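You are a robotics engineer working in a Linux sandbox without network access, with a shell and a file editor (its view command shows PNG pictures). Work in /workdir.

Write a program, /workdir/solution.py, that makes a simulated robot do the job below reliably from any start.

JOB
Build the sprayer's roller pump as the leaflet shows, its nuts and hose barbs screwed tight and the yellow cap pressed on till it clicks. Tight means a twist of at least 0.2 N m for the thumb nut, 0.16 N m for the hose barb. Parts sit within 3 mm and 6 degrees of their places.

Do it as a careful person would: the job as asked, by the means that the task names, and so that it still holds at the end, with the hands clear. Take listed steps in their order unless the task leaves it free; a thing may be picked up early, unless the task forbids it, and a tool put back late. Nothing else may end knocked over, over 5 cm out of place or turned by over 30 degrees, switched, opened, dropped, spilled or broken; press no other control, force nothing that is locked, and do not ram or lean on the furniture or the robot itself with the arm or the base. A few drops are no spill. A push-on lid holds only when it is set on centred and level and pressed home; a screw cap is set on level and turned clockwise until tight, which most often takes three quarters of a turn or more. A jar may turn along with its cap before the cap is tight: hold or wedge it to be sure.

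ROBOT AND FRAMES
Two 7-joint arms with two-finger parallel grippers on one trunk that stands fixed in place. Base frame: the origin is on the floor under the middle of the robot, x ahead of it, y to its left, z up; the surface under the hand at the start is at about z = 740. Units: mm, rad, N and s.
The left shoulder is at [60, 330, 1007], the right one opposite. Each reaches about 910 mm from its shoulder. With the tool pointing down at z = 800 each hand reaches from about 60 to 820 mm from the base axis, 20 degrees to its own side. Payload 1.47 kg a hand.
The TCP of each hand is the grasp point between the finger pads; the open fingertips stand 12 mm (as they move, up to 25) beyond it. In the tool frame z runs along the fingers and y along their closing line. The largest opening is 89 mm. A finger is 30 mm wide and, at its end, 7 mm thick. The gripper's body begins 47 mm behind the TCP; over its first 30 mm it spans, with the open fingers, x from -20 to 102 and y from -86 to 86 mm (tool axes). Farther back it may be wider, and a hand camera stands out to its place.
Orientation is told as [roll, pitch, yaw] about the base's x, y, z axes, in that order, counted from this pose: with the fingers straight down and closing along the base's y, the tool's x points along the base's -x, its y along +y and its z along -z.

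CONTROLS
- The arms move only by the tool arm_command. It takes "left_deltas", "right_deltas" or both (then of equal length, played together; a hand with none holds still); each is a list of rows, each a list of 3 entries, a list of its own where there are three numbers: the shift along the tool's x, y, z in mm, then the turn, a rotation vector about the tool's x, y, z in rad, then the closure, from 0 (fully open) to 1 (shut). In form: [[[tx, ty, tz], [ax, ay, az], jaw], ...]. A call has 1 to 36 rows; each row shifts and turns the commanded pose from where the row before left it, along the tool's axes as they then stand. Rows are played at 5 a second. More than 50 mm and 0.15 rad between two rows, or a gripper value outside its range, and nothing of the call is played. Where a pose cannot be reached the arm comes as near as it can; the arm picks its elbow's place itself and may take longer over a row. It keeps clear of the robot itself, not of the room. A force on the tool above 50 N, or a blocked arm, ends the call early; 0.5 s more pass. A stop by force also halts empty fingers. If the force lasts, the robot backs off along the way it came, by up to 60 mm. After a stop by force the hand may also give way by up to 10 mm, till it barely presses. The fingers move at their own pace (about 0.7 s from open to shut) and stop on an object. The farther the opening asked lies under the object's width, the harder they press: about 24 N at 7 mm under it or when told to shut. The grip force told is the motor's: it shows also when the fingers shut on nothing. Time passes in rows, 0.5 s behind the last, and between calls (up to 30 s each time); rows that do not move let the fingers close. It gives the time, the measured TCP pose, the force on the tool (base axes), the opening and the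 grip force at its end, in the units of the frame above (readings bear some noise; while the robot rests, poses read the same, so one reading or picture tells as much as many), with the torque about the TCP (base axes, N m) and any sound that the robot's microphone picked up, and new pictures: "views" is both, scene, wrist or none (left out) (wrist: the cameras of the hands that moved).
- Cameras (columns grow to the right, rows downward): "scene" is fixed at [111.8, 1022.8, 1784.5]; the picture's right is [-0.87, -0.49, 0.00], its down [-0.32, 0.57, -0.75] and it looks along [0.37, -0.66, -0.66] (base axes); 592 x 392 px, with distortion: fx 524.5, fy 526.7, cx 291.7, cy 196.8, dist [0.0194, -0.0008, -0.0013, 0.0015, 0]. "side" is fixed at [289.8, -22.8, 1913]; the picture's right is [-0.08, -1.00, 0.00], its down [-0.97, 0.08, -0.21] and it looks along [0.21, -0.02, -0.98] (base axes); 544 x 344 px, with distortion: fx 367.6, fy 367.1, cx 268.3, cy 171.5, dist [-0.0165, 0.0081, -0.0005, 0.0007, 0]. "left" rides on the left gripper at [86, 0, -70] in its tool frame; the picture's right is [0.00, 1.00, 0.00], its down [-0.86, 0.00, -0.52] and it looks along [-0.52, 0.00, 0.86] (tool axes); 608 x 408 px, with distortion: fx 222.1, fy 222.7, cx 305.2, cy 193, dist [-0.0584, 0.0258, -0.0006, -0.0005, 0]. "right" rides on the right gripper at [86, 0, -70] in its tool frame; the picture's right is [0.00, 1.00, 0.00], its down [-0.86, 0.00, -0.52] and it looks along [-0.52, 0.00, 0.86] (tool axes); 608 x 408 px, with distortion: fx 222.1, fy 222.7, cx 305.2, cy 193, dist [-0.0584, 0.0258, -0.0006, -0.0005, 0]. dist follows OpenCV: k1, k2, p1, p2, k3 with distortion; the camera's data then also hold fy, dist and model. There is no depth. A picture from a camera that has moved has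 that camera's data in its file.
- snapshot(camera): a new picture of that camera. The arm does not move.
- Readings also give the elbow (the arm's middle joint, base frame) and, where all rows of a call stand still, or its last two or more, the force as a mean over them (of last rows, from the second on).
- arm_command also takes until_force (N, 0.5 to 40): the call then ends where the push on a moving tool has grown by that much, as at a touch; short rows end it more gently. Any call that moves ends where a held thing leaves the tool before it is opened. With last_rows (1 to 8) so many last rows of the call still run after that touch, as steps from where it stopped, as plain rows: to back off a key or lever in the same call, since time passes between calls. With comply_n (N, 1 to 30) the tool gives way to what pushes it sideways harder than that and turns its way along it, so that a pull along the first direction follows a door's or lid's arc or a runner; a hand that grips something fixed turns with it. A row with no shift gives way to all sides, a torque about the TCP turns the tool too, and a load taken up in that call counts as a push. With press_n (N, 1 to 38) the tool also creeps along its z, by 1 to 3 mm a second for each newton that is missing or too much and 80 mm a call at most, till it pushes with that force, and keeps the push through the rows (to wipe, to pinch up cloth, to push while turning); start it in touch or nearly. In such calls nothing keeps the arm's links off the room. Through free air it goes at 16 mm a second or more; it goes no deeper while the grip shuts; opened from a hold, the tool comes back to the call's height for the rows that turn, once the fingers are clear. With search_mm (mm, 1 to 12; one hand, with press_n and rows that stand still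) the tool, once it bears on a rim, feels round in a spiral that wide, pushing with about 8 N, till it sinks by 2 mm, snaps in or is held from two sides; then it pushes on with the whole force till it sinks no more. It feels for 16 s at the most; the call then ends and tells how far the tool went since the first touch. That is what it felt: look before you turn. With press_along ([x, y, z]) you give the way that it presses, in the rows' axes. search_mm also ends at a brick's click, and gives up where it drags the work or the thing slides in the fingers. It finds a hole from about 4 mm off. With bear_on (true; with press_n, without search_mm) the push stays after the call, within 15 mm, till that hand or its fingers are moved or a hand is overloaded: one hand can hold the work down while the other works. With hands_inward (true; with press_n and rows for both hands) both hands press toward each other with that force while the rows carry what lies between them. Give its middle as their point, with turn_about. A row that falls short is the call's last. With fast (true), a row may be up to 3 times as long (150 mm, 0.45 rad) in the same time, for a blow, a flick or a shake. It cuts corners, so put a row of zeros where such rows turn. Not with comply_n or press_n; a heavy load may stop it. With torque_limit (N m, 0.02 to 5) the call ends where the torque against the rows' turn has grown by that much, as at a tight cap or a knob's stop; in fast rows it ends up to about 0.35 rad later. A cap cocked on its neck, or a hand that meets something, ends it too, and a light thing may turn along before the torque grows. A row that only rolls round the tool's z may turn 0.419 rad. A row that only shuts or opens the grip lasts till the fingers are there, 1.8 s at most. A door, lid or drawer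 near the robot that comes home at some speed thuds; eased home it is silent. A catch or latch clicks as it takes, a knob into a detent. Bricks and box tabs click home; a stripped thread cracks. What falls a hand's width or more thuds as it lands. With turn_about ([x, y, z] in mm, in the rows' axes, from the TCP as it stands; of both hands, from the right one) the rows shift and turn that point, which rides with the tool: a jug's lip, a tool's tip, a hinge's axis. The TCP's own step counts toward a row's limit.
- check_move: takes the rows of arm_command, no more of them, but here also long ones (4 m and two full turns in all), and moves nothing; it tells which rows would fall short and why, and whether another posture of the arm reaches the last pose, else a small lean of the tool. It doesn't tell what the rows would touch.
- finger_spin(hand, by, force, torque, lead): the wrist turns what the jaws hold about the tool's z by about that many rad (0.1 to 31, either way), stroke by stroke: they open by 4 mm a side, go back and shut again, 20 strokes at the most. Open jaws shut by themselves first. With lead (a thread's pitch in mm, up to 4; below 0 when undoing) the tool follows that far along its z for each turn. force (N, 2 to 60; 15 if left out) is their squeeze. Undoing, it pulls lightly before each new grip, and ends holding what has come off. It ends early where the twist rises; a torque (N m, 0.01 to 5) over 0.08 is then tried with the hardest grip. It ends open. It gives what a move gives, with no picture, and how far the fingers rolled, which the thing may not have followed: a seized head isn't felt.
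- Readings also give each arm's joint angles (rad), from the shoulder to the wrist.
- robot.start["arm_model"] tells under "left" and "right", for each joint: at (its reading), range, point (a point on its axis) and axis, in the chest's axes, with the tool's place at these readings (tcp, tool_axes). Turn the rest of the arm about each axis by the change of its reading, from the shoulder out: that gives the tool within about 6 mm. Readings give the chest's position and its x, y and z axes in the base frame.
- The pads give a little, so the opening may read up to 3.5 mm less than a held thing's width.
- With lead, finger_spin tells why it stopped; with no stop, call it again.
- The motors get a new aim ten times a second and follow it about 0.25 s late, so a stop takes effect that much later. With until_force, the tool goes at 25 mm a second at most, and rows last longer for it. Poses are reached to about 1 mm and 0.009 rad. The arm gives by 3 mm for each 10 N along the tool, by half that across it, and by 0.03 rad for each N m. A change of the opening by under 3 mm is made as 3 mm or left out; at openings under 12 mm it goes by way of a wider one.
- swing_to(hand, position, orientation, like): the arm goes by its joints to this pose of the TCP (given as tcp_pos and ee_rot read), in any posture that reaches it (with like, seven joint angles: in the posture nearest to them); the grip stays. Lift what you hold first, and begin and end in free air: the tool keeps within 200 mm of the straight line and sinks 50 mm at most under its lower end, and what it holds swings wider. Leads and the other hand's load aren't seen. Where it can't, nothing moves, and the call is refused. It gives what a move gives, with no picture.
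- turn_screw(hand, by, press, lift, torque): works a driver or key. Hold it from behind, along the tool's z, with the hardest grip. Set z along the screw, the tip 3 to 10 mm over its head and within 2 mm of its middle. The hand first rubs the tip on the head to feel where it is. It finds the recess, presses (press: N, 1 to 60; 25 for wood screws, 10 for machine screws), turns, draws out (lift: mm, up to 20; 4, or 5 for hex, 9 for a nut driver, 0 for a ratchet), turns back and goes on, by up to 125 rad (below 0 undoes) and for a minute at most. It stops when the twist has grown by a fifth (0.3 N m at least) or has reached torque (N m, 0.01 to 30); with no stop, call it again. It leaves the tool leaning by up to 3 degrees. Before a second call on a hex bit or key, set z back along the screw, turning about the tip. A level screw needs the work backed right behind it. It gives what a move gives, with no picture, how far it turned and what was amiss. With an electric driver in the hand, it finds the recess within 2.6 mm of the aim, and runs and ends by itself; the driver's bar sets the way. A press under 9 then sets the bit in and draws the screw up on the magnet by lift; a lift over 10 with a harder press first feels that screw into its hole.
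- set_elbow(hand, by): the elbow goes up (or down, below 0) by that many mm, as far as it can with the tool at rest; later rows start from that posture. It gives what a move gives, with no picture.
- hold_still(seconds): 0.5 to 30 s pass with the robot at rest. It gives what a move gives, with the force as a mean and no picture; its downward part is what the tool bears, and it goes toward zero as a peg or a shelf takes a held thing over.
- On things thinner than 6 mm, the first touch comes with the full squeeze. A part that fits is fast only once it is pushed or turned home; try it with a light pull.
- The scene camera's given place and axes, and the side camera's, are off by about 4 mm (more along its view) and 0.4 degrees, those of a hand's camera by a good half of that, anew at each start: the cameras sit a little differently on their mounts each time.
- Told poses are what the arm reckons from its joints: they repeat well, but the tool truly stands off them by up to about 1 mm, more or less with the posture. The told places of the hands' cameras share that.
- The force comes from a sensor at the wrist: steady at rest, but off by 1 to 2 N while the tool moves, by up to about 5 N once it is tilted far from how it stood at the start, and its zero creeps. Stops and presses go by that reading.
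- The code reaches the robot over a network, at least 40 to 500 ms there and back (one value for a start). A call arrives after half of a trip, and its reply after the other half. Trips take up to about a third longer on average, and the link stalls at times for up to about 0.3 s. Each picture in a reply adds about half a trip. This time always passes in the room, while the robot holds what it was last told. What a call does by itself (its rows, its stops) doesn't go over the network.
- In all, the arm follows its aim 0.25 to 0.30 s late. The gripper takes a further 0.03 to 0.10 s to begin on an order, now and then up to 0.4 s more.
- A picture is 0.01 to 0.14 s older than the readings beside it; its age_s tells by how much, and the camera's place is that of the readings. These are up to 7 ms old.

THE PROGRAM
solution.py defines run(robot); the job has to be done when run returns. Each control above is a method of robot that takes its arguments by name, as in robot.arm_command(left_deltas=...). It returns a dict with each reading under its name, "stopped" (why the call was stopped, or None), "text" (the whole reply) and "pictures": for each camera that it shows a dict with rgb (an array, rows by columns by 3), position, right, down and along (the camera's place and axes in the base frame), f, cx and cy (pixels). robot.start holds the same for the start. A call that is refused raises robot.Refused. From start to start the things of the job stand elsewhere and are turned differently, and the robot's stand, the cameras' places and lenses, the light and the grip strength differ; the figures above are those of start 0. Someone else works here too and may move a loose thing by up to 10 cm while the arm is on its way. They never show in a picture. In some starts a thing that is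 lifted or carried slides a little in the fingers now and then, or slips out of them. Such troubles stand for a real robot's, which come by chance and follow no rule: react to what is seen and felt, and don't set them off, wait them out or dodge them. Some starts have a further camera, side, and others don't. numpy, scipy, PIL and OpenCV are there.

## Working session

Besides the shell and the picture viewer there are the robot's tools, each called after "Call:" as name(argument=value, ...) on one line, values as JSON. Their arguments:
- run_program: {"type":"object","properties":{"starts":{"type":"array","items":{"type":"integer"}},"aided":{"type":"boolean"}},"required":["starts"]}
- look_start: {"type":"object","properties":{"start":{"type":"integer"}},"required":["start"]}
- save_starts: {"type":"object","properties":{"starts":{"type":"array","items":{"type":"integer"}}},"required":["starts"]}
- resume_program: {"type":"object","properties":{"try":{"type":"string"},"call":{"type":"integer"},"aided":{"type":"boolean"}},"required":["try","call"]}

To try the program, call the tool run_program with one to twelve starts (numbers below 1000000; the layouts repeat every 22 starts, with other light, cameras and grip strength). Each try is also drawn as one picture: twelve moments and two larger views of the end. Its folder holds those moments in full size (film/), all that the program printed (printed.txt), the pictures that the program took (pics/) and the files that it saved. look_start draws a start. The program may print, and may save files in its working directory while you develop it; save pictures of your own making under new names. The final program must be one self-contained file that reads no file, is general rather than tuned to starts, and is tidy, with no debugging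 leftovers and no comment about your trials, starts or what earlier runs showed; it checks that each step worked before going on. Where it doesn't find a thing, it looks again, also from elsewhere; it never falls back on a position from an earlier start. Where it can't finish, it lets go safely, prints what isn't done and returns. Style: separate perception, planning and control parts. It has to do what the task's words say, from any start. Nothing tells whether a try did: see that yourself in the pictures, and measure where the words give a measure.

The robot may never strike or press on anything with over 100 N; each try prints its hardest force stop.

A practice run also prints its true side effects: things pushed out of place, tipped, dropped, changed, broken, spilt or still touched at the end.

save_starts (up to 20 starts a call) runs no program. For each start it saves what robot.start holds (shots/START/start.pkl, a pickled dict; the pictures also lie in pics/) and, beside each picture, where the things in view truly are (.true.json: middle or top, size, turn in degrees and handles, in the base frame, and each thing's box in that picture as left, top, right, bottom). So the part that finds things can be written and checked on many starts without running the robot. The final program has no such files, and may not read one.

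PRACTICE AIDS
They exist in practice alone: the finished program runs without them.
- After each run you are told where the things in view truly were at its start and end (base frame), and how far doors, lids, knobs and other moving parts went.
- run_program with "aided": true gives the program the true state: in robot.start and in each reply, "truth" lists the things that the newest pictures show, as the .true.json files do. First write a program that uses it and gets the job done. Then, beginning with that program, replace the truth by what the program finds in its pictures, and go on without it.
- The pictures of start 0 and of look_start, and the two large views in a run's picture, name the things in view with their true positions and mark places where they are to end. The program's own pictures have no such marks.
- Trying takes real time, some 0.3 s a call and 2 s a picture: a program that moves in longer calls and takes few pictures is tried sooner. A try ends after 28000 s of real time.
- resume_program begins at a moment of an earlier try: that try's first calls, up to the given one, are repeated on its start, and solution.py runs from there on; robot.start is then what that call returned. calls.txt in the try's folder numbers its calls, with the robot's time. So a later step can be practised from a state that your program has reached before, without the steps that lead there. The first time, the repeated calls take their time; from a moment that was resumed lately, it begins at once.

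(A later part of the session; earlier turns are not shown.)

```bash
cd /workdir; cat src/00_head* src/10_geom* src/12_parts*
```

```text
"""Builds the roller pump of the leaflet with a two-armed robot.

The file has four parts: geometry (poses and the shapes of the parts), perception, planning and control.
The job itself, step by step as in the leaflet, stands at the end.
Lengths are in mm, angles in rad, forces in N; poses are 4x4 matrices in the base frame.
"""
import functools
import itertools
from dataclasses import dataclass, replace

import cv2
import numpy as np
from scipy import ndimage
from scipy.linalg import block_diag
from scipy.spatial.transform import Rotation


# ======================================================================================================================
# Geometry
# ======================================================================================================================

X, Y, Z = np.eye(3)
TABLE = 740.0
SKIN = 0.25
TOOL_DOWN = np.diag([-1.0, 1.0, -1.0])


def norm(v):
    return np.sqrt(np.square(v).sum(axis=-1))


def unit(v):
    v = np.asarray(v, float)
    return v / np.maximum(norm(v), 1e-9)[..., None]


def wrap(angle, period=2 * np.pi):
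    return (angle + period / 2) % period - period / 2


def turn(vector):
    return cv2.Rodrigues(np.asarray(vector, float))[0]


def turn_of(rotation):
    return Rotation.from_matrix(rotation).as_rotvec()


def turn_onto(a, b):
    """The shortest rotation that takes the direction a to b."""
    axis = np.cross(a, b)
    if norm(axis) < 1e-9:
        axis = np.cross(a, X if abs(a[0]) < 0.9 else Y)
    return turn(unit(axis) * np.arctan2(norm(np.cross(a, b)), np.dot(a, b)))


def heading(angle):
    return np.array([np.cos(angle), np.sin(angle), 0.0])


def azimuth(v):
    return float(np.arctan2(v[1], v[0]))


def frame(position=(0, 0, 0), rotation=None):
    pose = np.eye(4)
    pose[:3, 3] = position
    if rotation is not None:
        pose[:3, :3] = rotation
    return pose


def inverse(pose):
    return frame(-pose[:3, :3].T @ pose[:3, 3], pose[:3, :3].T)


def apply(pose, points):
    return np.asarray(points) @ pose[:3, :3].T + pose[:3, 3]


def shifted(pose, shift):
    return frame(shift) @ pose


def turned(pose, vector, about=None):
    """The pose turned by a rotation vector of the base frame, about its own origin or a given point."""
    about = pose[:3, 3] if about is None else np.asarray(about)
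    return frame(about, turn(vector)) @ frame(-about) @ pose


def offset(start, end):
    """The shift and the turn, in base axes, that take one pose to another."""
    return end[:3, 3] - start[:3, 3], turn_of(end[:3, :3] @ start[:3, :3].T)


def tilt_of(pose):
    return float(np.arccos(np.clip(pose[2, 2], -1, 1)))


def ring(radius, z, count, centre=(0, 0), phase=0.0):
    angles = phase + np.arange(count) * 2 * np.pi / count
    return np.column_stack([centre[0] + radius * np.cos(angles), centre[1] + radius * np.sin(angles),
                            np.full(count, float(z))])


def circle_edge(radius, z, centre=(0, 0)):
    """Points and tangents along a circle."""
    count = int(np.clip(10 * radius ** 0.5, 12, 80))
    return ring(radius, z, count, centre), ring(1, 0, count, phase=np.pi / 2)


def line_edge(a, b):
    """Points and tangents along a straight edge, without its ends."""
    count = int(np.clip(1.6 * norm(b - a) ** 0.5, 2, 20))
    share = (np.arange(count) + 1) / (count + 1)
    return a + np.outer(share, b - a), np.tile(unit(b - a), (count, 1))


def extruded(flat, z, z0, z1):
    """Signed distance to a solid between two heights, from the signed distance to its ground plan."""
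    along = np.maximum(z0 - z, z - z1)
    return np.minimum(np.maximum(flat, along), 0) + np.hypot(np.maximum(flat, 0), np.maximum(along, 0))


def between_planes(starts, ways, normals, offsets):
    """The stretch of each ray that lies within a set of planes, apart from its very start."""
    rates = ways @ normals.T
    rates[rates == 0] = 1e-9
    lengths = (offsets - SKIN - starts @ normals.T) / rates
    return np.where(rates < 0, lengths, 1.5).max(axis=1), np.where(rates > 0, lengths, 1e6).min(axis=1)


def within_circle(starts, ways, centre, radius):
    """The stretch of each ray that lies over a circle of the ground plan; empty if it passes by."""
    starts, ways = starts[:, :2] - centre, ways[:, :2]
    speed = np.sum(ways ** 2, axis=1) + 1e-12
    nearest = -np.sum(starts * ways, axis=1) / speed
    half = np.sqrt(np.maximum(nearest ** 2 - (np.sum(starts ** 2, axis=1) - radius ** 2) / speed, 0))
    return nearest - half, nearest + half


class Tube:
    """A cylinder along z, with a bore that may lie off its axis."""

    def __init__(self, radius, z0, z1, bore=0.0, centre=(0, 0), bore_centre=None, chamfer=0.0, plain=False):
        self.radius, self.z0, self.z1, self.bore, self.chamfer, self.plain = radius, z0, z1, bore, chamfer, plain
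        self.centre = np.array(centre, float)
        self.bore_centre = self.centre if bore_centre is None else np.array(bore_centre, float)

    def distance(self, p):
        flat = np.hypot(p[..., 0] - self.centre[0], p[..., 1] - self.centre[1]) - self.radius
        if self.bore:
            inner = np.hypot(p[..., 0] - self.bore_centre[0], p[..., 1] - self.bore_centre[1])
            flat = np.maximum(flat, self.bore - inner)
        return extruded(flat, p[..., 2], self.z0, self.z1)

    def stretch(self, starts, ways):
        enter, leave = between_planes(starts, ways, np.array([Z, -Z]), np.array([self.z1, -self.z0]))
        near, far = within_circle(starts, ways, self.centre, self.radius - SKIN)
        return np.maximum(np.maximum(enter, near), 1.5), np.minimum(leave, far)

    def blocks(self, starts, ways):
        enter, leave = self.stretch(starts, ways)
        near, far = within_circle(starts, ways, self.bore_centre, self.bore + SKIN) if self.bore else (1e6, 1e6)
        return (enter < leave) & ((enter < near) | (leave > far))

    def corners(self):
        return np.vstack([ring(self.radius, z, 16, self.centre) for z in (self.z0, self.z1)])

    def edges(self, eye):
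        found = []
        if self.plain:
            return found
        for z, inward in ((self.z0, 1), (self.z1, -1)):
            points, tangents = circle_edge(self.radius, z, self.centre)
            if self.chamfer:
                outward = np.cross(tangents, Z)
                end_seen = (eye[2] - z) * inward < 0
                side_seen = np.sum((eye - points) * outward, axis=1) > 0
                sharp = np.where(side_seen, 0.5 if end_seen else 0.6, 0.6)[:, None]
                points = points + self.chamfer * (inward * (1 - sharp) * Z - sharp * outward)
            found.append((points, tangents))
            if self.bore:
                found.append(circle_edge(self.bore, z, self.bore_centre))
        away = eye[:2] - self.centre
        spread = np.arccos(min(1.0, self.radius / max(norm(away), 1e-6)))
        for side in (-1, 1):
            foot = np.append(self.centre, 0) + self.radius * heading(azimuth(away) + side * spread)
            found.append(line_edge(foot + self.z0 * Z, foot + self.z1 * Z))
        return found


class Prism:
    """A convex ground plan (counter-clockwise), drawn out along z."""

    def __init__(self, plan, z0, z1):
        self.plan, self.z0, self.z1 = np.array(plan, float)[:, :2], z0, z1
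        sides = unit(np.roll(self.plan, -1, axis=0) - self.plan)
        self.normals = np.column_stack([sides[:, 1], -sides[:, 0]])
        self.offsets = np.sum(self.normals * self.plan, axis=1)

    def distance(self, p):
        return extruded((p[..., :2] @ self.normals.T - self.offsets).max(-1), p[..., 2], self.z0, self.z1)

    def blocks(self, starts, ways):
        normals = np.vstack([np.pad(self.normals, ((0, 0), (0, 1))), Z, -Z])
        enter, leave = between_planes(starts, ways, normals, np.append(self.offsets, [self.z1, -self.z0]))
        return enter < leave

    def corners(self):
        return np.vstack([np.column_stack([self.plan, np.full(len(self.plan), z)]) for z in (self.z0, self.z1)])

    def edges(self, eye):
        low, high = np.split(self.corners(), 2)
        found = [line_edge(a, b) for a, b in zip(low, high)]
        return found + [line_edge(a, b) for rim in (low, high) for a, b in zip(rim, np.roll(rim, -1, axis=0))]


def box(x0, x1, y0, y1, z0, z1):
    return Prism([(x0, y0), (x1, y0), (x1, y1), (x0, y1)], z0, z1)


class SlottedDrum(Tube):
    """The rotor's body: a cylinder with round-bottomed slots, the first of them along x."""

    def __init__(self, radius, z0, z1, slots, pitch_radius, half_width):
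        super().__init__(radius, z0, z1)
        self.slots, self.pitch_radius, self.half_width = slots, pitch_radius, half_width

    def distance(self, p):
        r = np.hypot(p[..., 0], p[..., 1])
        angle = wrap(np.arctan2(p[..., 1], p[..., 0]), 2 * np.pi / self.slots)
        slot = np.hypot(np.minimum(r * np.cos(angle) - self.pitch_radius, 0), r * np.sin(angle))
        return extruded(np.maximum(r - self.radius, self.half_width - slot), p[..., 2], self.z0, self.z1)

    def blocks(self, starts, ways):
        enter, leave = self.stretch(starts, ways)
        hit = enter < leave
        lengths = np.linspace(enter[hit], leave[hit], 14, axis=1)[:, 1:-1, None]
        hit[hit] = (self.distance(starts[hit, None] + ways[hit, None] * lengths) < -SKIN).any(axis=1)
        return hit

    def edges(self, eye):
        mouth = np.sqrt(self.radius ** 2 - self.half_width ** 2)
        arc = ring(1, 0, 16)[4:13]
        one = []
        for z in (self.z0, self.z1):
            one.append((arc * self.half_width + [self.pitch_radius, 0, z], np.cross(Z, arc)))
            tooth = heading(np.pi / self.slots)
            one.append((np.array([tooth * self.radius + z * Z]), np.array([np.cross(Z, tooth)])))
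        for y in (-self.half_width, self.half_width):
            one.append(line_edge(np.array([mouth, y, self.z0]), np.array([mouth, y, self.z1])))
            one.append(line_edge(np.array([self.pitch_radius, y, self.z1]), np.array([mouth, y, self.z1])))
        points, tangents = (np.vstack(part) for part in zip(*one))
        turns = [turn(Z * 2 * np.pi * k / self.slots) for k in range(self.slots)]
        return [(points @ r.T, tangents @ r.T) for r in turns]


class Shape:
    """A rigid thing in its own frame: solids, holes drilled into them from above, and circles that show as edges."""

    def __init__(self, solids, marks=(), holes=()):
        self.solids, self.holes = solids, holes
        self.marks = list(marks) + [circle_edge(hole.radius, hole.z1, hole.centre) for hole in holes]
        self.corners = np.vstack([solid.corners() for solid in solids])
        self.middle = (self.corners.min(0) + self.corners.max(0)) / 2
        self.reach = float(norm(self.corners - self.middle).max())

    def distance(self, points):
        distance = np.min([solid.distance(points) for solid in self.solids], axis=0)
        for hole in self.holes:
            inner = np.minimum(hole.radius - norm(points[..., :2] - hole.centre), points[..., 2] - hole.z0)
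            distance = np.maximum(distance, inner)
        return distance

    def edges(self, eye):
        parts = [edge for solid in self.solids for edge in solid.edges(eye)] + self.marks
        return tuple(np.vstack(part) for part in zip(*parts))

    def hides(self, points, eye):
        """Which points (in the shape's frame) lie behind or in this shape, seen from the eye."""
        ways = unit(eye - points)
        ahead = np.maximum(np.sum((self.middle - points) * ways, axis=1), 0)
        near = norm(points + ways * ahead[:, None] - self.middle) < self.reach
        if near.any():
            near[near] = np.any([solid.blocks(points[near], ways[near]) for solid in self.solids], axis=0)
        return near


# The pump body stands on the table; x points away from the side that bears the lettering.
BASE_TOP, FLOOR, FACE, STUD_TOP, PORT_TOP = 8.0, 30.6, 75.5, 98.4, 56.1
BORE_RADIUS, BORE_CENTRE = 44.6, (-2.0, 0.0)
STUDS = ring(58.0, 0, 4, phase=np.pi / 4)
PORTS = np.array([[0, 100.0, 0], [0, -100.0, 0]])
SLOTS, SLOT_RADIUS = 8, 32.8
STUB, PLATE_THICKNESS, POCKET_FLOOR, BOSS_TOP = 18.0, 8.0, 7.6, 24.0
THREAD_LENGTH = 11.0

BODY = Shape(
    [box(-78.3, 78.3, -133.3, 133.3, 0, BASE_TOP),
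     Tube(67.6, BASE_TOP, FACE, BORE_RADIUS, bore_centre=BORE_CENTRE),
     Tube(60, BASE_TOP, FLOOR, 7.7, plain=True)]
    + [Tube(3.8, FACE, STUD_TOP, centre=stud[:2]) for stud in STUDS]
    + [Tube(18.5, BASE_TOP, PORT_TOP, 10.3, centre=port[:2]) for port in PORTS]
    + [Tube(14, BASE_TOP, 42, centre=port[:2] * share, plain=True) for port in PORTS for share in (0.75, 1)]
    + [Tube(7, BASE_TOP, 13, centre=(x, y), plain=True) for x in (-66, 66) for y in (-121, 121)],
    [circle_edge(7.7, FLOOR), circle_edge(48.8, FACE), circle_edge(51.2, FACE)])
RACK = Shape([box(-47.5, 47.5, -89.5, 89.5, 0, 15)],
             holes=[Tube(10.1, 4, 15, centre=(25 * i, 22 * j)) for i in (-1, 1) for j in (-3, -1, 1, 3)])
BLOCK = Shape([box(-42.5, 42.5, -42.5, 42.5, 0, 24.3)], holes=[Tube(8.3, 2, 24.3)])

# The leaflet leans on a stand. A wedge round both is drawn out along its foot edge; LEAFLET_STANDING sets it up.
LEAFLET_WIDTH = 431.0
LEAFLET = Shape([Prism([(-2, 0), (197, 0), (172, 270), (116, 270)], -LEAFLET_WIDTH / 2, LEAFLET_WIDTH / 2)])
LEAFLET_STANDING = frame(rotation=turn(X * np.pi / 2))


def fingertip(width):
    """How far the fingertips stand beyond the TCP: they swing on parallel links."""
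    return np.sqrt(54.7 ** 2 - (width / 2 - 9.4) ** 2) - 29.6


# The gripper's solids are drawn out along the tool's x; GRIPPER_IN_TOOL takes them to the tool frame.
GRIPPER_IN_TOOL = frame(rotation=np.column_stack([Y, Z, X]))
CAMERA_IN_TOOL, CAMERA_SIGHT = np.array([86.0, 0.0, -70.0]), unit([-0.52, 0.0, 0.86])


@functools.lru_cache(maxsize=None)
def gripper(width):
    """The gripper at an opening in whole mm. The first four solids are the fingers."""
    half, tip = width / 2, fingertip(width)
    pads = [box(*sorted(side * (half + y) for y in (0, thick)), tip - back, tip - front, -15.3, 15.3)
            for thick, front, back in ((7, 0, 12), (13.5, 12, 50)) for side in (-1, 1)]
    link = np.array([(half + 14, tip - 42), (half + 3, tip - 50), (45, -92), (66 + half / 2, tip - 80)])
    links = [Prism(link, -12, 12), Prism(link[::-1] * [-1, 1], -12, 12)]
    body = [box(-55, 55, -85, -47, -24, 30), box(-52, 52, -150, -85, -37, 38), box(-19, 19, -123, -84, -59, -37)]
    camera = [box(-15, 15, -102, -63, 78, 113), box(-8, 8, -130, -85, 38, 78)]
    return Shape(pads + links + body + camera)


@functools.lru_cache(maxsize=None)
def gripper_skin(width):
    """Points on the fingers, and on the rest of the gripper, in the tool frame."""
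    skins = []
    for index, solid in enumerate(gripper(width).solids):
        c = solid.corners()
        spacing = 5 if index < 4 else 9
        counts = [int(np.ceil(norm(c[k] - c[0]) / spacing)) + 1 for k in (1, 3, 4)]
        grid = np.stack(np.meshgrid(*[np.linspace(0, 1, n) for n in counts]), -1).reshape(-1, 3)
        u, v, w = grid[((grid == 0) | (grid == 1)).any(axis=1)].T[..., None]
        flat = (1 - v) * ((1 - u) * c[0] + u * c[1]) + v * ((1 - u) * c[3] + u * c[2])
        skins.append(apply(GRIPPER_IN_TOOL, flat + w * (c[4] - c[0])))
    return np.vstack(skins[:4]), np.vstack(skins[4:])


class Kinematics:
    """An arm's joints. Postures are sought with the elbow straight up, the third joint at zero."""

    FREE = [0, 1, 3, 4, 5, 6]
    LEAST_BEND = 0.6

    def __init__(self, model, chest):
        self.home = np.array(model['at'])
        self.limits = np.array(model['range'])
        self.points = apply(chest, model['point'])
        self.axes = unit(model['axis']) @ chest[:3, :3].T
        self.tool = chest @ frame(model['tcp'], Rotation.from_matrix(np.transpose(model['tool_axes'])).as_matrix())
        self.shoulder = self.points[0]

    def forward(self, angles):
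        """Tool poses, joint points and joint axes for rows of joint angles."""
        count = len(angles)
        chain = np.tile(np.eye(4), (count, 1, 1))
        points, axes = np.zeros((count, 7, 3)), np.zeros((count, 7, 3))
        for i, (point, axis) in enumerate(zip(self.points, self.axes)):
            points[:, i] = chain[:, :3, :3] @ point + chain[:, :3, 3]
            axes[:, i] = chain[:, :3, :3] @ axis
            link = np.tile(np.eye(4), (count, 1, 1))
            link[:, :3, :3] = Rotation.from_rotvec(np.outer(angles[:, i] - self.home[i], axis)).as_matrix()
            link[:, :3, 3] = point - link[:, :3, :3] @ point
            chain = chain @ link
        return chain @ self.tool, points, axes

    def solve(self, poses):
        """Joint angles for tool poses, and which of them are well within the arm's reach."""
        poses = np.asarray(poses).reshape(-1, 4, 4)
        out = poses[:, :3, 3] - 200 * poses[:, :3, 2] - self.shoulder
        bearing = np.arctan2(out[:, 1], out[:, 0])
        angles = np.tile([0, 0.3, 0, 1.8, 0, 1.0, 0], (len(poses), 1))
        angles[:, 0] = bearing * np.sign(self.axes[0, 2])
        tools, _, axes = self.forward(angles)
        across = np.cross(tools[:, :3, 1], poses[:, :3, 1])
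        angles[:, 6] = np.arctan2(np.sum(across * axes[:, 6], 1), np.sum(tools[:, :3, 1] * poses[:, :3, 1], 1))
        for _ in range(25):
            tools, points, axes = self.forward(angles)
            spin = Rotation.from_matrix(poses[:, :3, :3] @ tools[:, :3, :3].transpose(0, 2, 1)).as_rotvec()
            error = np.hstack([(poses[:, :3, 3] - tools[:, :3, 3]) / 300, spin])
            if norm(error).max() < 1e-3:
                break
            lever = np.cross(axes, tools[:, None, :3, 3] - points) / 300
            effect = np.concatenate([lever, axes], axis=2)[:, self.FREE]
            step = np.linalg.solve(effect @ effect.transpose(0, 2, 1) + 5e-4 * np.eye(6), effect @ error[..., None])
            angles[:, self.FREE] += step[..., 0] / np.maximum(1, abs(step).max(axis=1) / 0.4)
        angles[:, 6] = wrap(angles[:, 6])
        within = ((angles > self.limits[:, 0] + 0.15) & (angles < self.limits[:, 1] - 0.15)).all(axis=1)
        return angles, within & (norm(error) < 4e-3) & (angles[:, 3] > self.LEAST_BEND) & (angles[:, 5] > -0.4)

    def reaches(self, pose):
        return bool(self.solve(pose)[1].all())

    def within_reach(self, pose):
        """The pose, moved toward or away from the shoulder as far as it takes for the arm to reach it."""
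        inward = unit((self.shoulder - pose[:3, 3]) * [1, 1, 0])
        steps = sorted(range(-100, 400, 10), key=abs)
        poses = [pose] if self.reaches(pose) else [shifted(pose, step * inward) for step in steps]
        return poses[int(self.solve(poses)[1].argmax())]

    def balls(self, angles):
        """Centres of balls, 50 mm in radius, that cover wrist and forearm."""
        tools, points, axes = self.forward(np.atleast_2d(angles))
        elbow, wrist = points[:, 3], points[:, 5]
        neck = [tools[:, :3, 3] - back * tools[:, :3, 2] for back in (175, 210, 245)]
        forearm = [wrist + share * (elbow - wrist) + side * 45 * axes[:, 5]
                   for share in (0, 0.2, 0.4, 0.7) for side in (-1, 1)]
        return np.stack(neck + forearm + [(neck[2] + wrist) / 2], axis=1)
```

```bash
cd /workdir; cat src/30_plan*
```

```text
# ======================================================================================================================
# Planning
# ======================================================================================================================

FACINGS = np.arange(24) * np.pi / 12
HALF_FINGER = 15.3


@dataclass(frozen=True)
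class Grip:
    """The stretch of a part that the fingers take: its width, its ends, and how far along it the tips go."""
    width: float
    low: float
    high: float
    depth: float
    on_shoulder: bool = False


GRIPS = {ROTOR: Grip(15, 61.6, 111, 31, True), ROLLER: Grip(19, 0, 44, 14), PLATE: Grip(47.2, 8, 24, 14, True),
         NUT: Grip(25.4, 11, 23, 11), SEAL: Grip(34.6, 0, 8, 6.5), BEARING: Grip(35, 0, 11, 8),
         BARB: Grip(18.8, 24.6, 52, 24, True), CAP: Grip(24.4, 0, 21.5, 13.5)}


@dataclass(frozen=True)
class Thread:
    """How far a part advances in one turn, and the twist (N m) that makes it tight."""
    lead: float
    tight: float


THREADS = {NUT: Thread(1.25, 0.2), BARB: Thread(2.0, 0.16)}


@dataclass(frozen=True)
class Seat:
    """A part's place in the pump, with heights over the pump's base.

    The part's base is at height when seated, at entry when it begins to go in, and at release when the fingers have
    brought it in as far as a push can. rim is the height of what surrounds a part that sinks in.
    """
    kind: Kind
    index: int
    height: float
    entry: float
    release: float
    rim: float = 0.0

    @property
    def top(self):
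        """Where fingertips come to rest on the seated part or its rim."""
        return max(self.height + self.kind.height, self.rim)

    @property
    def press_opening(self):
        """The opening with which the fingers press on the part: astride the shaft where that comes through it."""
        return 19 if self.kind in (PLATE, SEAL, BEARING) else 0

    def pose(self, world, height=None):
        """The pose of the seated part, or of the part over its seat with its base at some height."""
        pump = world.pump.pose
        if self.kind is ROLLER:
            rotor = world.rotor.pose
            slot = heading(azimuth(rotor[:3, 0]) + 2 * np.pi * self.index / SLOTS)
            widest = BORE_RADIUS - GRIPS[ROLLER].width / 2 + slot @ pump[:3, :2] @ BORE_CENTRE
            place = rotor[:3, 3] + slot * min((SLOT_RADIUS - 0.5 + widest) / 2, SLOT_RADIUS + 0.4)
        else:
            place = apply(pump, {NUT: STUDS, BARB: PORTS}.get(self.kind, np.zeros((1, 3)))[self.index])
        return frame([*place[:2], pump[2, 3] + (height or self.height)], turn(Z * azimuth(pump[:3, 0])))


POCKET, POCKET_RIM = FACE + POCKET_FLOOR, FACE + BOSS_TOP

# The leaflet's steps, in its order.
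SEATS = [Seat(kind, index, *heights) for kind, *heights in (
    (ROTOR, FLOOR - STUB, FACE - STUB, FLOOR - STUB),
    (ROLLER, FLOOR, FACE, FLOOR + GRIPS[ROLLER].depth + 2.5, FACE),
    (PLATE, FACE, SHAFT_TOP, FACE),
    (NUT, FACE + PLATE_THICKNESS, STUD_TOP, STUD_TOP - 7),
    (SEAL, POCKET, SHAFT_TOP, POCKET_RIM, POCKET_RIM),
    (BEARING, POCKET + SEAL.height, SHAFT_TOP, POCKET_RIM - 2, POCKET_RIM),
    (BARB, PORT_TOP - THREAD_LENGTH, PORT_TOP, PORT_TOP - 5.5),
    (CAP, SHAFT_TOP - 16, SHAFT_TOP, SHAFT_TOP - 15)) for index in range(kind.count)]


@dataclass
class Grasp:
    """A way to take a part: the tool's pose, the part's width once held, its span as it lies, the opening for it."""
    tool: np.ndarray
    width: float
    span: float
    opening: float = 0.0
    cost: float = 0.0

    @property
    def neat(self):
        return self.span == self.width


@dataclass
class Plan:
    """One hand takes a part and lets go of it with the tool at release: in a seat, or else on the table."""
    hand: str
    thing: Thing
    grasp: Grasp
    release: np.ndarray
    cost: float
    seat: Seat = None

    @property
    def goal(self):
        """The part's pose when it is let go."""
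        return self.release @ inverse(self.grasp.tool) @ self.thing.pose


def tool_pose(position, facing, lean=0.0):
    """The tool pointing down with its camera toward facing; a lean above 0 raises the camera."""
    return frame(position, turn(Z * (facing + np.pi)) @ turn(Y * lean) @ TOOL_DOWN)


def upright(tool, position):
    """The tool at a position, turned the shortest way to point straight down."""
    return frame(position, turn_onto(tool[:3, 2], -Z) @ tool[:3, :3])


def nearest_to(points, thing, within):
    near = points[norm(points - thing.middle) < thing.kind.shape.reach + within]
    return float(thing.distance(near).min()) if len(near) else within


def room(tool, opening, obstacles, load=None, balls=None, enough=25.0):
    """How much nearer the gripper, its load and the arm could safely come to the table or an obstacle."""
    fingers, rest = (apply(tool, points) for points in gripper_skin(round(opening)))
    groups = [(fingers, 1.0), (rest, 5.0)]
    groups += [] if load is None else [(apply(tool, load), 1.0)]
    groups += [] if balls is None else [(balls, 60.0)]
    least = min([enough, rest[:, 2].min() - TABLE - 6] + ([] if balls is None else [balls[:, 2].min() - TABLE - 70]))
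    for obstacle in obstacles:
        if norm(obstacle.middle - tool[:3, 3]) < obstacle.kind.shape.reach + 420:
            least = min(least, *(nearest_to(points, obstacle, enough + gap) - gap for points, gap in groups))
    return least


def room_from_above(tool, opening, obstacles, balls):
    """The room that there is on the way straight down to a pose."""
    least = room(tool, opening, obstacles, balls=balls)
    for rise in (15, 35):
        if least > 0:
            least = min(least, room(shifted(tool, rise * Z), opening, obstacles))
    return least


def crowding(least_room):
    return 6 / (least_room + 1.5)


def side_grasp(thing, facing, lean, aside=0.0):
    """The fingers close across the part's axis, which lies so far aside from their middle."""
    grip, tool = GRIPS[thing.kind], tool_pose((0, 0, 0), facing, lean)
    along, across = tool[:3, 2] @ thing.axis, norm(np.cross(tool[:3, 2], thing.axis))
    place = grip.high - grip.depth if along < 0 else grip.low + grip.depth
    if grip.on_shoulder:
        back = HALF_FINGER * across if along < 0 else HALF_FINGER * (1 + along) / max(across, 0.1)
        place = max(grip.high - grip.depth, grip.low + 1 + back)
    lying = abs(thing.axis[2]) < 0.5
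    if lying and along < 0:
        place = max(place, (grip.low + 1.5) * grip.on_shoulder + 1 + HALF_FINGER * across - 5 * along)
    elif lying and thing.kind.two_ended:
        place = min(place, grip.high + 5 - HALF_FINGER * across - 5 * along)
    tip = apply(thing.pose, place * Z) + 5 * lying * tool[:3, 2]
    short = max(0.0, thing.corners[:, 2].min() + 1.5 + HALF_FINGER * abs(np.sin(lean)) - tip[2])
    if lean and not lying:
        slide = np.clip(short / np.sin(lean), -10.0, 10.0)
        tip, short = tip + slide * tool[:3, 0], short - slide * np.sin(lean)
    tool[:3, 3] = tip + short * Z - fingertip(grip.width) * tool[:3, 2] + aside * tool[:3, 0]
    return Grasp(tool, grip.width, grip.width, cost=2 * abs(lean) + abs(aside) / 9) if place < grip.high + 4 else None


def neat_grasps(thing):
    """Grasps that hold a part in a known way."""
    tilt, toward = tilt_of(thing.pose), azimuth(thing.axis)
    if np.sin(tilt) < 0.07:
        leans = np.radians((0, 12, 24, 33, 42) if tilt < 1 else (-34, -30, 0, 24, 42, 57))
        found = [side_grasp(thing, facing, lean) for facing in FACINGS for lean in leans]
    elif tilt < 0.7:
        found = [side_grasp(thing, toward + flip, sign * tilt + more)
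                 for flip, sign in ((np.pi, 1), (0, -1)) for more in (0, 0.3, 0.6)]
    else:
        found = [side_grasp(thing, toward + flip, lean)
                 for flip in (0, np.pi) for lean in np.radians((-34, -30, -25, 0, 15, 30, 42))]
    return [grasp for grasp in found if grasp]


def rough_grasp(thing, tool, spot):
    """The fingers close round a spot on a lying part's axis, and the part swivels into line between them."""
    slant = abs(tool[:3, 1] @ thing.axis)
    width = GRIPS[thing.kind].width if slant < 0.7 else thing.kind.height
    tool = frame(apply(thing.pose, spot * Z) + (4 - fingertip(width)) * tool[:3, 2], tool[:3, :3])
    if abs(tool[2, 0]) > 0.4:
        short = thing.corners[:, 2].min() + 0.5 - apply(tool, gripper_skin(round(width))[0])[:, 2].min()
        tool = tool @ frame(X * np.clip(max(short, 0) / tool[2, 0], -9, 9))
    skin = apply(inverse(tool) @ thing.pose, thing.kind.skin)
    between = skin[abs(skin[:, 0]) < HALF_FINGER + 2.5, 1]
    if 0.7 < slant < 0.95 or not len(between):
        return None
    tool = tool @ frame(Y * (between.min() + between.max()) / 2)
    span = np.ptp(between)
    low = min(apply(tool, gripper_skin(round(gap))[0])[:, 2].min() for gap in (width, span + 7))
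    sunk = max(0.0, thing.corners[:, 2].min() + 1.2 - low)
    tool = shifted(tool, sunk * Z)
    core = apply(inverse(tool) @ thing.pose, np.outer(np.arange(thing.kind.height), Z))
    held = np.sum((abs(core[:, 0]) < HALF_FINGER) & (core[:, 2] < fingertip(width)))
    cost = 2 + 2 * np.arccos(-tool[2, 2]) + 3 * min(slant, 1 - slant) + abs(core[:, 0].mean()) / 15 + 8 / (held + 1)
    return Grasp(tool, width, span, cost=cost) if sunk < 3 and held > 6 else None


def awkward_grasps(thing):
    """More grasps, for a part that lies in a narrow place or far off. They only serve to move it."""
    if abs(thing.axis[2]) > 0.5:
        found = [side_grasp(thing, facing, lean, aside) for facing in np.append(FACINGS, FACINGS + np.pi / 24)
                 for lean, aside in [(0, -9), (0, 9), (0.3, -9), (0.3, 9), (0.5, 0), (0.75, 0), (0.88, 0), (1, 0)]
                 if np.sin(tilt_of(thing.pose)) < 0.07]
    else:
        tools = [tool_pose((0, 0, 0), azimuth(thing.axis) + facing, lean) @ frame(rotation=turn(X * roll))
                 for facing in FACINGS for lean in (-0.3, 0, 0.3, 0.55, 0.8, 1) for roll in (-0.33, 0, 0.33)]
        found = [rough_grasp(thing, tool, spot) for tool in tools for spot in np.linspace(-4, thing.kind.height + 4, 5)]
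    return [grasp for grasp in found if grasp]


def set_down(thing, grasp, righted):
    """The pose in which a part is let go, over the origin; None if the tool would lean too far for it.

    A righted part is turned about the fingers' closing line: from lying to standing, or from upside down to lying.
    """
    pointing, change = grasp.tool[:3, 2], np.eye(3)
    if righted and (not grasp.neat or abs(grasp.tool[:3, 1] @ thing.axis) > 0.5):
        return None
    if righted and thing.axis[2] < -0.7:
        change = turn_onto(thing.axis, -unit(pointing * [1, 1, 0] + 1e-6 * X))
    elif righted:
        change = turn_onto(thing.axis, -Z if thing.kind.two_ended and pointing @ thing.axis > 0 else Z)
    pose = frame(rotation=change) @ shifted(thing.pose, -thing.middle)
    pose[2, 3] += TABLE - apply(pose, thing.kind.shape.corners)[:, 2].min()
    tool = pose @ inverse(thing.pose) @ grasp.tool
    fingers, rest = (apply(tool, points)[:, 2].min() - TABLE for points in gripper_skin(round(grasp.width)))
    drop = max(0.0, 1 - fingers, 5 - rest)
    may_topple = abs(pose[2, 2]) > 0.99 and thing.kind.height > 15
    fine = tool[2, 2] < -0.4 and tool[2, 0] > -0.58 and drop < (3 if may_topple else 11)
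    return shifted(pose, drop * Z) if fine else None


class Planner:
    """Chooses hands, grasps, places and ways."""

    def __init__(self, world, arms):
        self.world, self.arms = world, arms
        self.shunned = []

    def shun(self, plan):
        """Makes other plans preferred to one that has failed."""
        self.shunned += [(plan.hand, plan.grasp.tool), (plan.hand, plan.release)]

    def nearest_hand(self, point):
        return min(self.arms, key=lambda hand: norm(point - self.arms[hand].shoulder))

    def reachable(self, hand, tools, rise):
        """For tool poses: the postures, which of them serve with room above, and what they cost."""
        tools = np.array(tools)
        angles, fine = self.arms[hand].solve(np.concatenate([tools, frame(rise * Z) @ tools]))
        angles, fine = angles[:len(tools)], fine.reshape(2, -1).all(axis=0)
        strain = 2 * np.maximum(0, 1 - angles[:, 3]) + 2 * np.maximum(0, 0.3 - angles[:, 5])
        for tried in (tool for other, tool in self.shunned if other == hand):
            strain += 1.5 * ((norm(tools[:, :3, 3] - tried[:3, 3]) < 25) & (tools[:, :3, 0] @ tried[:3, 0] > 0.9))
        return angles, fine, strain + 0.15 * abs(angles[:, 6]) + 0.2 * abs(angles[:, 4])

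    def free_grasps(self, hand, thing, grasps):
        """Those of the grasps that the hand can make, the best first."""
        if not grasps:
            return
        angles, fine, strain = self.reachable(hand, [grasp.tool for grasp in grasps], 40)
        costs = strain + [grasp.cost for grasp in grasps]
        obstacles, waiting = self.world.besides(thing), []
        for k in sorted(np.flatnonzero(fine), key=lambda k: costs[k]):
            while waiting and waiting[0].cost < costs[k] + crowding(25):
                yield waiting.pop(0)
            grasp, balls = grasps[k], self.arms[hand].balls(angles[k])[0]
            for gap, extra in ((7, 0), (3.5, 0.8)):
                opening = min(grasp.span + 2 * gap, 88)
                least = room_from_above(grasp.tool, opening, obstacles, balls)
                if least > 0:
                    waiting.append(replace(grasp, opening=opening, cost=costs[k] + extra + crowding(least)))
                if least > 4:
                    break
            waiting.sort(key=lambda free: free.cost)
        yield from waiting

    def best_release(self, hand, thing, grasp, goals, costs, gap, rise, gone=()):
        """The best of the tool poses that bring the part to one of the goals: cost and index, or None."""
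        tools = np.array(goals) @ inverse(thing.pose) @ grasp.tool
        angles, fine, strain = self.reachable(hand, tools, rise)
        costs = strain + costs + 0.1 * abs(angles[:, 6] - self.arms[hand].solve(grasp.tool)[0][0, 6])
        obstacles, best = self.world.besides(thing, *gone), None
        for k in sorted(np.flatnonzero(fine), key=lambda k: costs[k])[:60]:
            if best and best[0] < costs[k] + crowding(8):
                break
            balls = self.arms[hand].balls(angles[k])[0]
            least = room_from_above(shifted(tools[k], 3 * Z), grasp.width + 2 * gap, obstacles, balls)
            if least > 0 and (not best or costs[k] + crowding(least) < best[0]):
                best = costs[k] + crowding(least), k, tools[k]
        return best

    def seat_release(self, hand, thing, grasp, seat):
        period = thing.kind.period if thing.kind is not BARB else 0
        spins = np.arange(0, 2 * np.pi - 0.01, period) if period else FACINGS
        goals = [turned(seat.pose(self.world, seat.release), Z * spin) for spin in spins]
        rise = seat.entry - seat.release + 10
        return self.best_release(hand, thing, grasp, goals, 0, 3.5, rise, self.world.perched(seat.kind))

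    def serves(self, hand, seat):
        """Whether the hand could put a part into the seat."""
        thing = Thing(seat.kind, seat.pose(self.world))
        facing = azimuth(thing.middle - self.arms[hand].shoulder)
        return self.seat_release(hand, thing, side_grasp(thing, facing, 0), seat) is not None

    def into_seat(self, hand, thing, seats):
        """A plan that takes the part along its axis and puts it straight into one of the seats."""
        grasps = [grasp for grasp in neat_grasps(thing) if grasp.tool[:3, 2] @ thing.axis < -0.995]
        for grasp in itertools.islice(self.free_grasps(hand, thing, grasps), 5):
            for seat in seats:
                best = self.seat_release(hand, thing, grasp, seat)
                if best:
                    return Plan(hand, thing, grasp, best[2], grasp.cost + best[0], seat)
        return None

    def free_spots(self, thing, hands):
        """Places on the table, clear of everything else, that one of the hands reaches with ease; the nearest first."""
        spots = np.array([(x, y, TABLE) for x in range(320, 720, 35) for y in range(-520, 700, 35)])
        spots = spots[self.world.bench.holds(spots, 70)]
        away = np.array([norm((spots - self.arms[hand].shoulder)[:, :2]) for hand in hands])
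        spots = spots[((away > 360) & (away < 640)).any(axis=0)]
        gaps = np.min([other.distance(spots + 10 * Z) for other in self.world.besides(thing)], axis=0)
        gaps -= thing.kind.shape.reach
        detours = norm(spots - thing.middle) + 0.5 * norm(spots - self.world.pump.middle)
        costs = detours / 300 + 30 / (gaps.clip(1) + 5)
        order = [k for k in np.argsort(costs) if gaps[k] > 20]
        return spots[order], costs[order]

    def table_releases(self, hand, thing, grasp, takers, righted):
        """Plans that set a grasped part down within the takers' reach; if it will not stand there, each turned anew."""
        spots, costs = self.free_spots(thing, takers)
        near = np.flatnonzero(norm((spots - self.arms[hand].shoulder)[:, :2]) < 680)[:30:3]
        pose = set_down(thing, grasp, righted)
        if pose is None or not len(near):
            return
        goals = [frame(spots[k] * [1, 1, 0], turn(Z * yaw)) @ pose for k in near for yaw in FACINGS]
        extra = np.repeat(costs[near], len(FACINGS))
        for _ in range(1 if abs(pose[2, 2]) > 0.99 else 12):
            best = self.best_release(hand, thing, grasp, goals, extra, 6, 60)
            if not best:
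                break
            yield Plan(hand, thing, grasp, best[2], grasp.cost + best[0] + 3)
            extra[best[1] % len(FACINGS)::len(FACINGS)] += 5

    def onto_table(self, hand, thing, grasps, takers, righted):
        """Plans that take a part with one of the grasps and set it down within the takers' reach."""
        grasps = [grasp for grasp in grasps if set_down(thing, grasp, righted) is not None]
        for grasp in itertools.islice(self.free_grasps(hand, thing, grasps), 6):
            yield from self.table_releases(hand, thing, grasp, takers, righted)

    def put_away(self, hand, thing, grasp):
        """A plan that sets a held part down anywhere, or None."""
        plans = (self.table_releases(hand, thing, grasp, [hand], righted) for righted in (True, False))
        return next(itertools.chain.from_iterable(plans), None)

    def plan(self, things, seats, last_hand):
        """The next move that brings one of the parts nearer to one of the seats, or None."""
        hands = sorted(self.arms, key=lambda hand: hand != last_hand)
        served = {hand: list(itertools.islice((seat for seat in seats if self.serves(hand, seat)), 2))
                  for hand in hands}
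        takers = [hand for hand in hands if served[hand]]
        for hand in hands:
            nearest = sorted(things, key=lambda thing: norm(thing.middle - self.arms[hand].shoulder))
            plans = (self.into_seat(hand, thing, served[hand]) for thing in nearest if served[hand])
            if plan := next((plan for plan in plans if plan), None):
                return plan
        for grasps_of, thing in itertools.product((neat_grasps, awkward_grasps), things if takers else []):
            if plan := self.bring_nearer(thing, grasps_of(thing), hands, takers):
                return plan
        for thing in things if takers else []:
            if plan := self.clear_around(thing, hands):
                return plan
        return None

    def clear_around(self, thing, hands):
        """A plan that takes the nearest loose neighbour away from a part."""
        gaps = {other: other.distance(thing.middle) for other in self.world.loose if other is not thing}
        for other in sorted((other for other in gaps if gaps[other] < 90), key=gaps.get):
            if plan := self.bring_nearer(other, neat_grasps(other) + awkward_grasps(other), hands, hands):
                return plan
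        return None

    def bring_nearer(self, thing, grasps, hands, takers):
        """A plan that stands the part within the takers' reach, or else leaves it where it can be righted."""
        for righted in (True, False):
            fetchers = takers if righted and thing.axis[2] > -0.7 else hands
            plans = [next((plan for plan in self.onto_table(hand, thing, grasps, fetchers, righted)
                           if self.leads_on(plan, takers)), None) for hand in hands]
            if any(plans):
                return min(filter(None, plans), key=lambda plan: plan.cost)
        return None

    def leads_on(self, plan, takers):
        """Whether the plan leaves the part standing, or where it can be righted."""
        thing, pose = plan.thing, plan.thing.pose
        thing.rest_at(plan.goal)
        further = (plan for hand in self.arms
                   for plan in itertools.islice(self.onto_table(hand, thing, neat_grasps(thing), takers, True), 2))
        possible = thing.axis[2] > 0.99 or any(self.leads_on(plan, takers) for plan in further)
        thing.pose = pose
        return possible

    def roller_push(self, roller):
        """The hand and tool pose that set an edge of the shut fingertips across the outer half of a roller's top."""
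        outward = unit((roller.middle - self.world.rotor.middle) * [1, 1, 0])
        edge = apply(roller.pose, ROLLER.height * Z) + 4.5 * outward
        tools = [turned(tool_pose(edge - 7 * outward + fingertip(0) * Z, azimuth(outward) + side * np.pi / 2),
                        0.1 * np.cross(Z, outward), edge) for side in (-1, 1)]
        choices = []
        for hand in self.arms:
            _, fine, strain = self.reachable(hand, tools, 60)
            choices += [(cost, hand, tool) for cost, tool in zip(strain + 10 * ~fine, tools)]
        return min(choices, key=lambda choice: choice[0])[1:]

    def lookout(self, hand, thing, preferred=None):
        """A tool pose from which the hand's camera has the clearest view of a thing; the preferred one if it serves."""
        arm, others = self.arms[hand], self.world.besides(thing)
        points = apply(thing.pose, thing.kind.spots[0][1])
        bearing = azimuth(thing.middle - arm.shoulder)
        choices = [] if preferred is None else [preferred]
        choices += [tool_pose(thing.middle + height * Z, bearing + facing, lean)
                    for height in (110, 160) for facing in sorted(wrap(FACINGS[::2]), key=abs) for lean in (0, 0.6)]
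        best = -np.inf, None
        for tool in map(arm.within_reach, choices):
            eye = apply(tool, CAMERA_IN_TOOL)
            hidden = np.any([other.hides(points, eye) for other in others], axis=0).mean()
            in_sight = unit(thing.middle - eye) @ tool[:3, :3] @ CAMERA_SIGHT > 0.88
            merit = in_sight - hidden + min(0.0, room(tool, 50, [thing, *others]))
            if merit > 0.8:
                return tool
            best = max(best, (merit, tool), key=lambda pair: pair[0])
        return best[1]

    def way(self, hand, start, angles, goal, opening, load):
        """Poses to pass through, straight up from the start first and straight down to the goal last."""
        arm, obstacles = self.arms[hand], self.world.things
        skin = np.vstack([gripper_skin(round(opening))[0]] + ([] if load is None else [load]))
        best = -np.inf, None
        for pull, floor in itertools.product((0, 130), TABLE + np.array([65, 90, 120, 155, 200])):
            ends = [arm.within_reach(shifted(pose, max(0, floor - apply(pose, skin)[:, 2].min()) * Z))
                    for pose in (start, goal)]
            postures = list(arm.solve(ends)[0])
            if ends[0][2, 3] < start[2, 3] + 1:
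                ends[0], postures[0] = start, angles
            if pull:
                middle = arm.forward(np.mean(postures, axis=0)[None])[0][0]
                ends.insert(1, shifted(middle, pull * unit((arm.shoulder - middle[:3, 3]) * [1, 1, 0])))
                posture, fine = arm.solve(ends[1])
                if not fine[0]:
                    continue
                postures.insert(1, posture[0])
            path = np.vstack([np.linspace(a, b, 4 + int(12 * abs(b - a)[:4].max() + 3 * abs(b - a)[4:].max()))
                              for a, b in zip(postures, postures[1:])])
            tools = arm.forward(path)[0]
            rooms = [min(room(tool, opening, obstacles, load, balls), apply(tool, skin)[:, 2].min() - TABLE - 10)
                     for tool, balls in zip(tools, arm.balls(path))]
            merit = min(rooms) - min(22, rooms[0] - 2, rooms[-1] - 2) if min(rooms) > 8 else min(rooms) - 22
            if merit >= 0:
                return ends
            best = max(best, (merit, ends), key=lambda pair: pair[0])
        return best[1]
```

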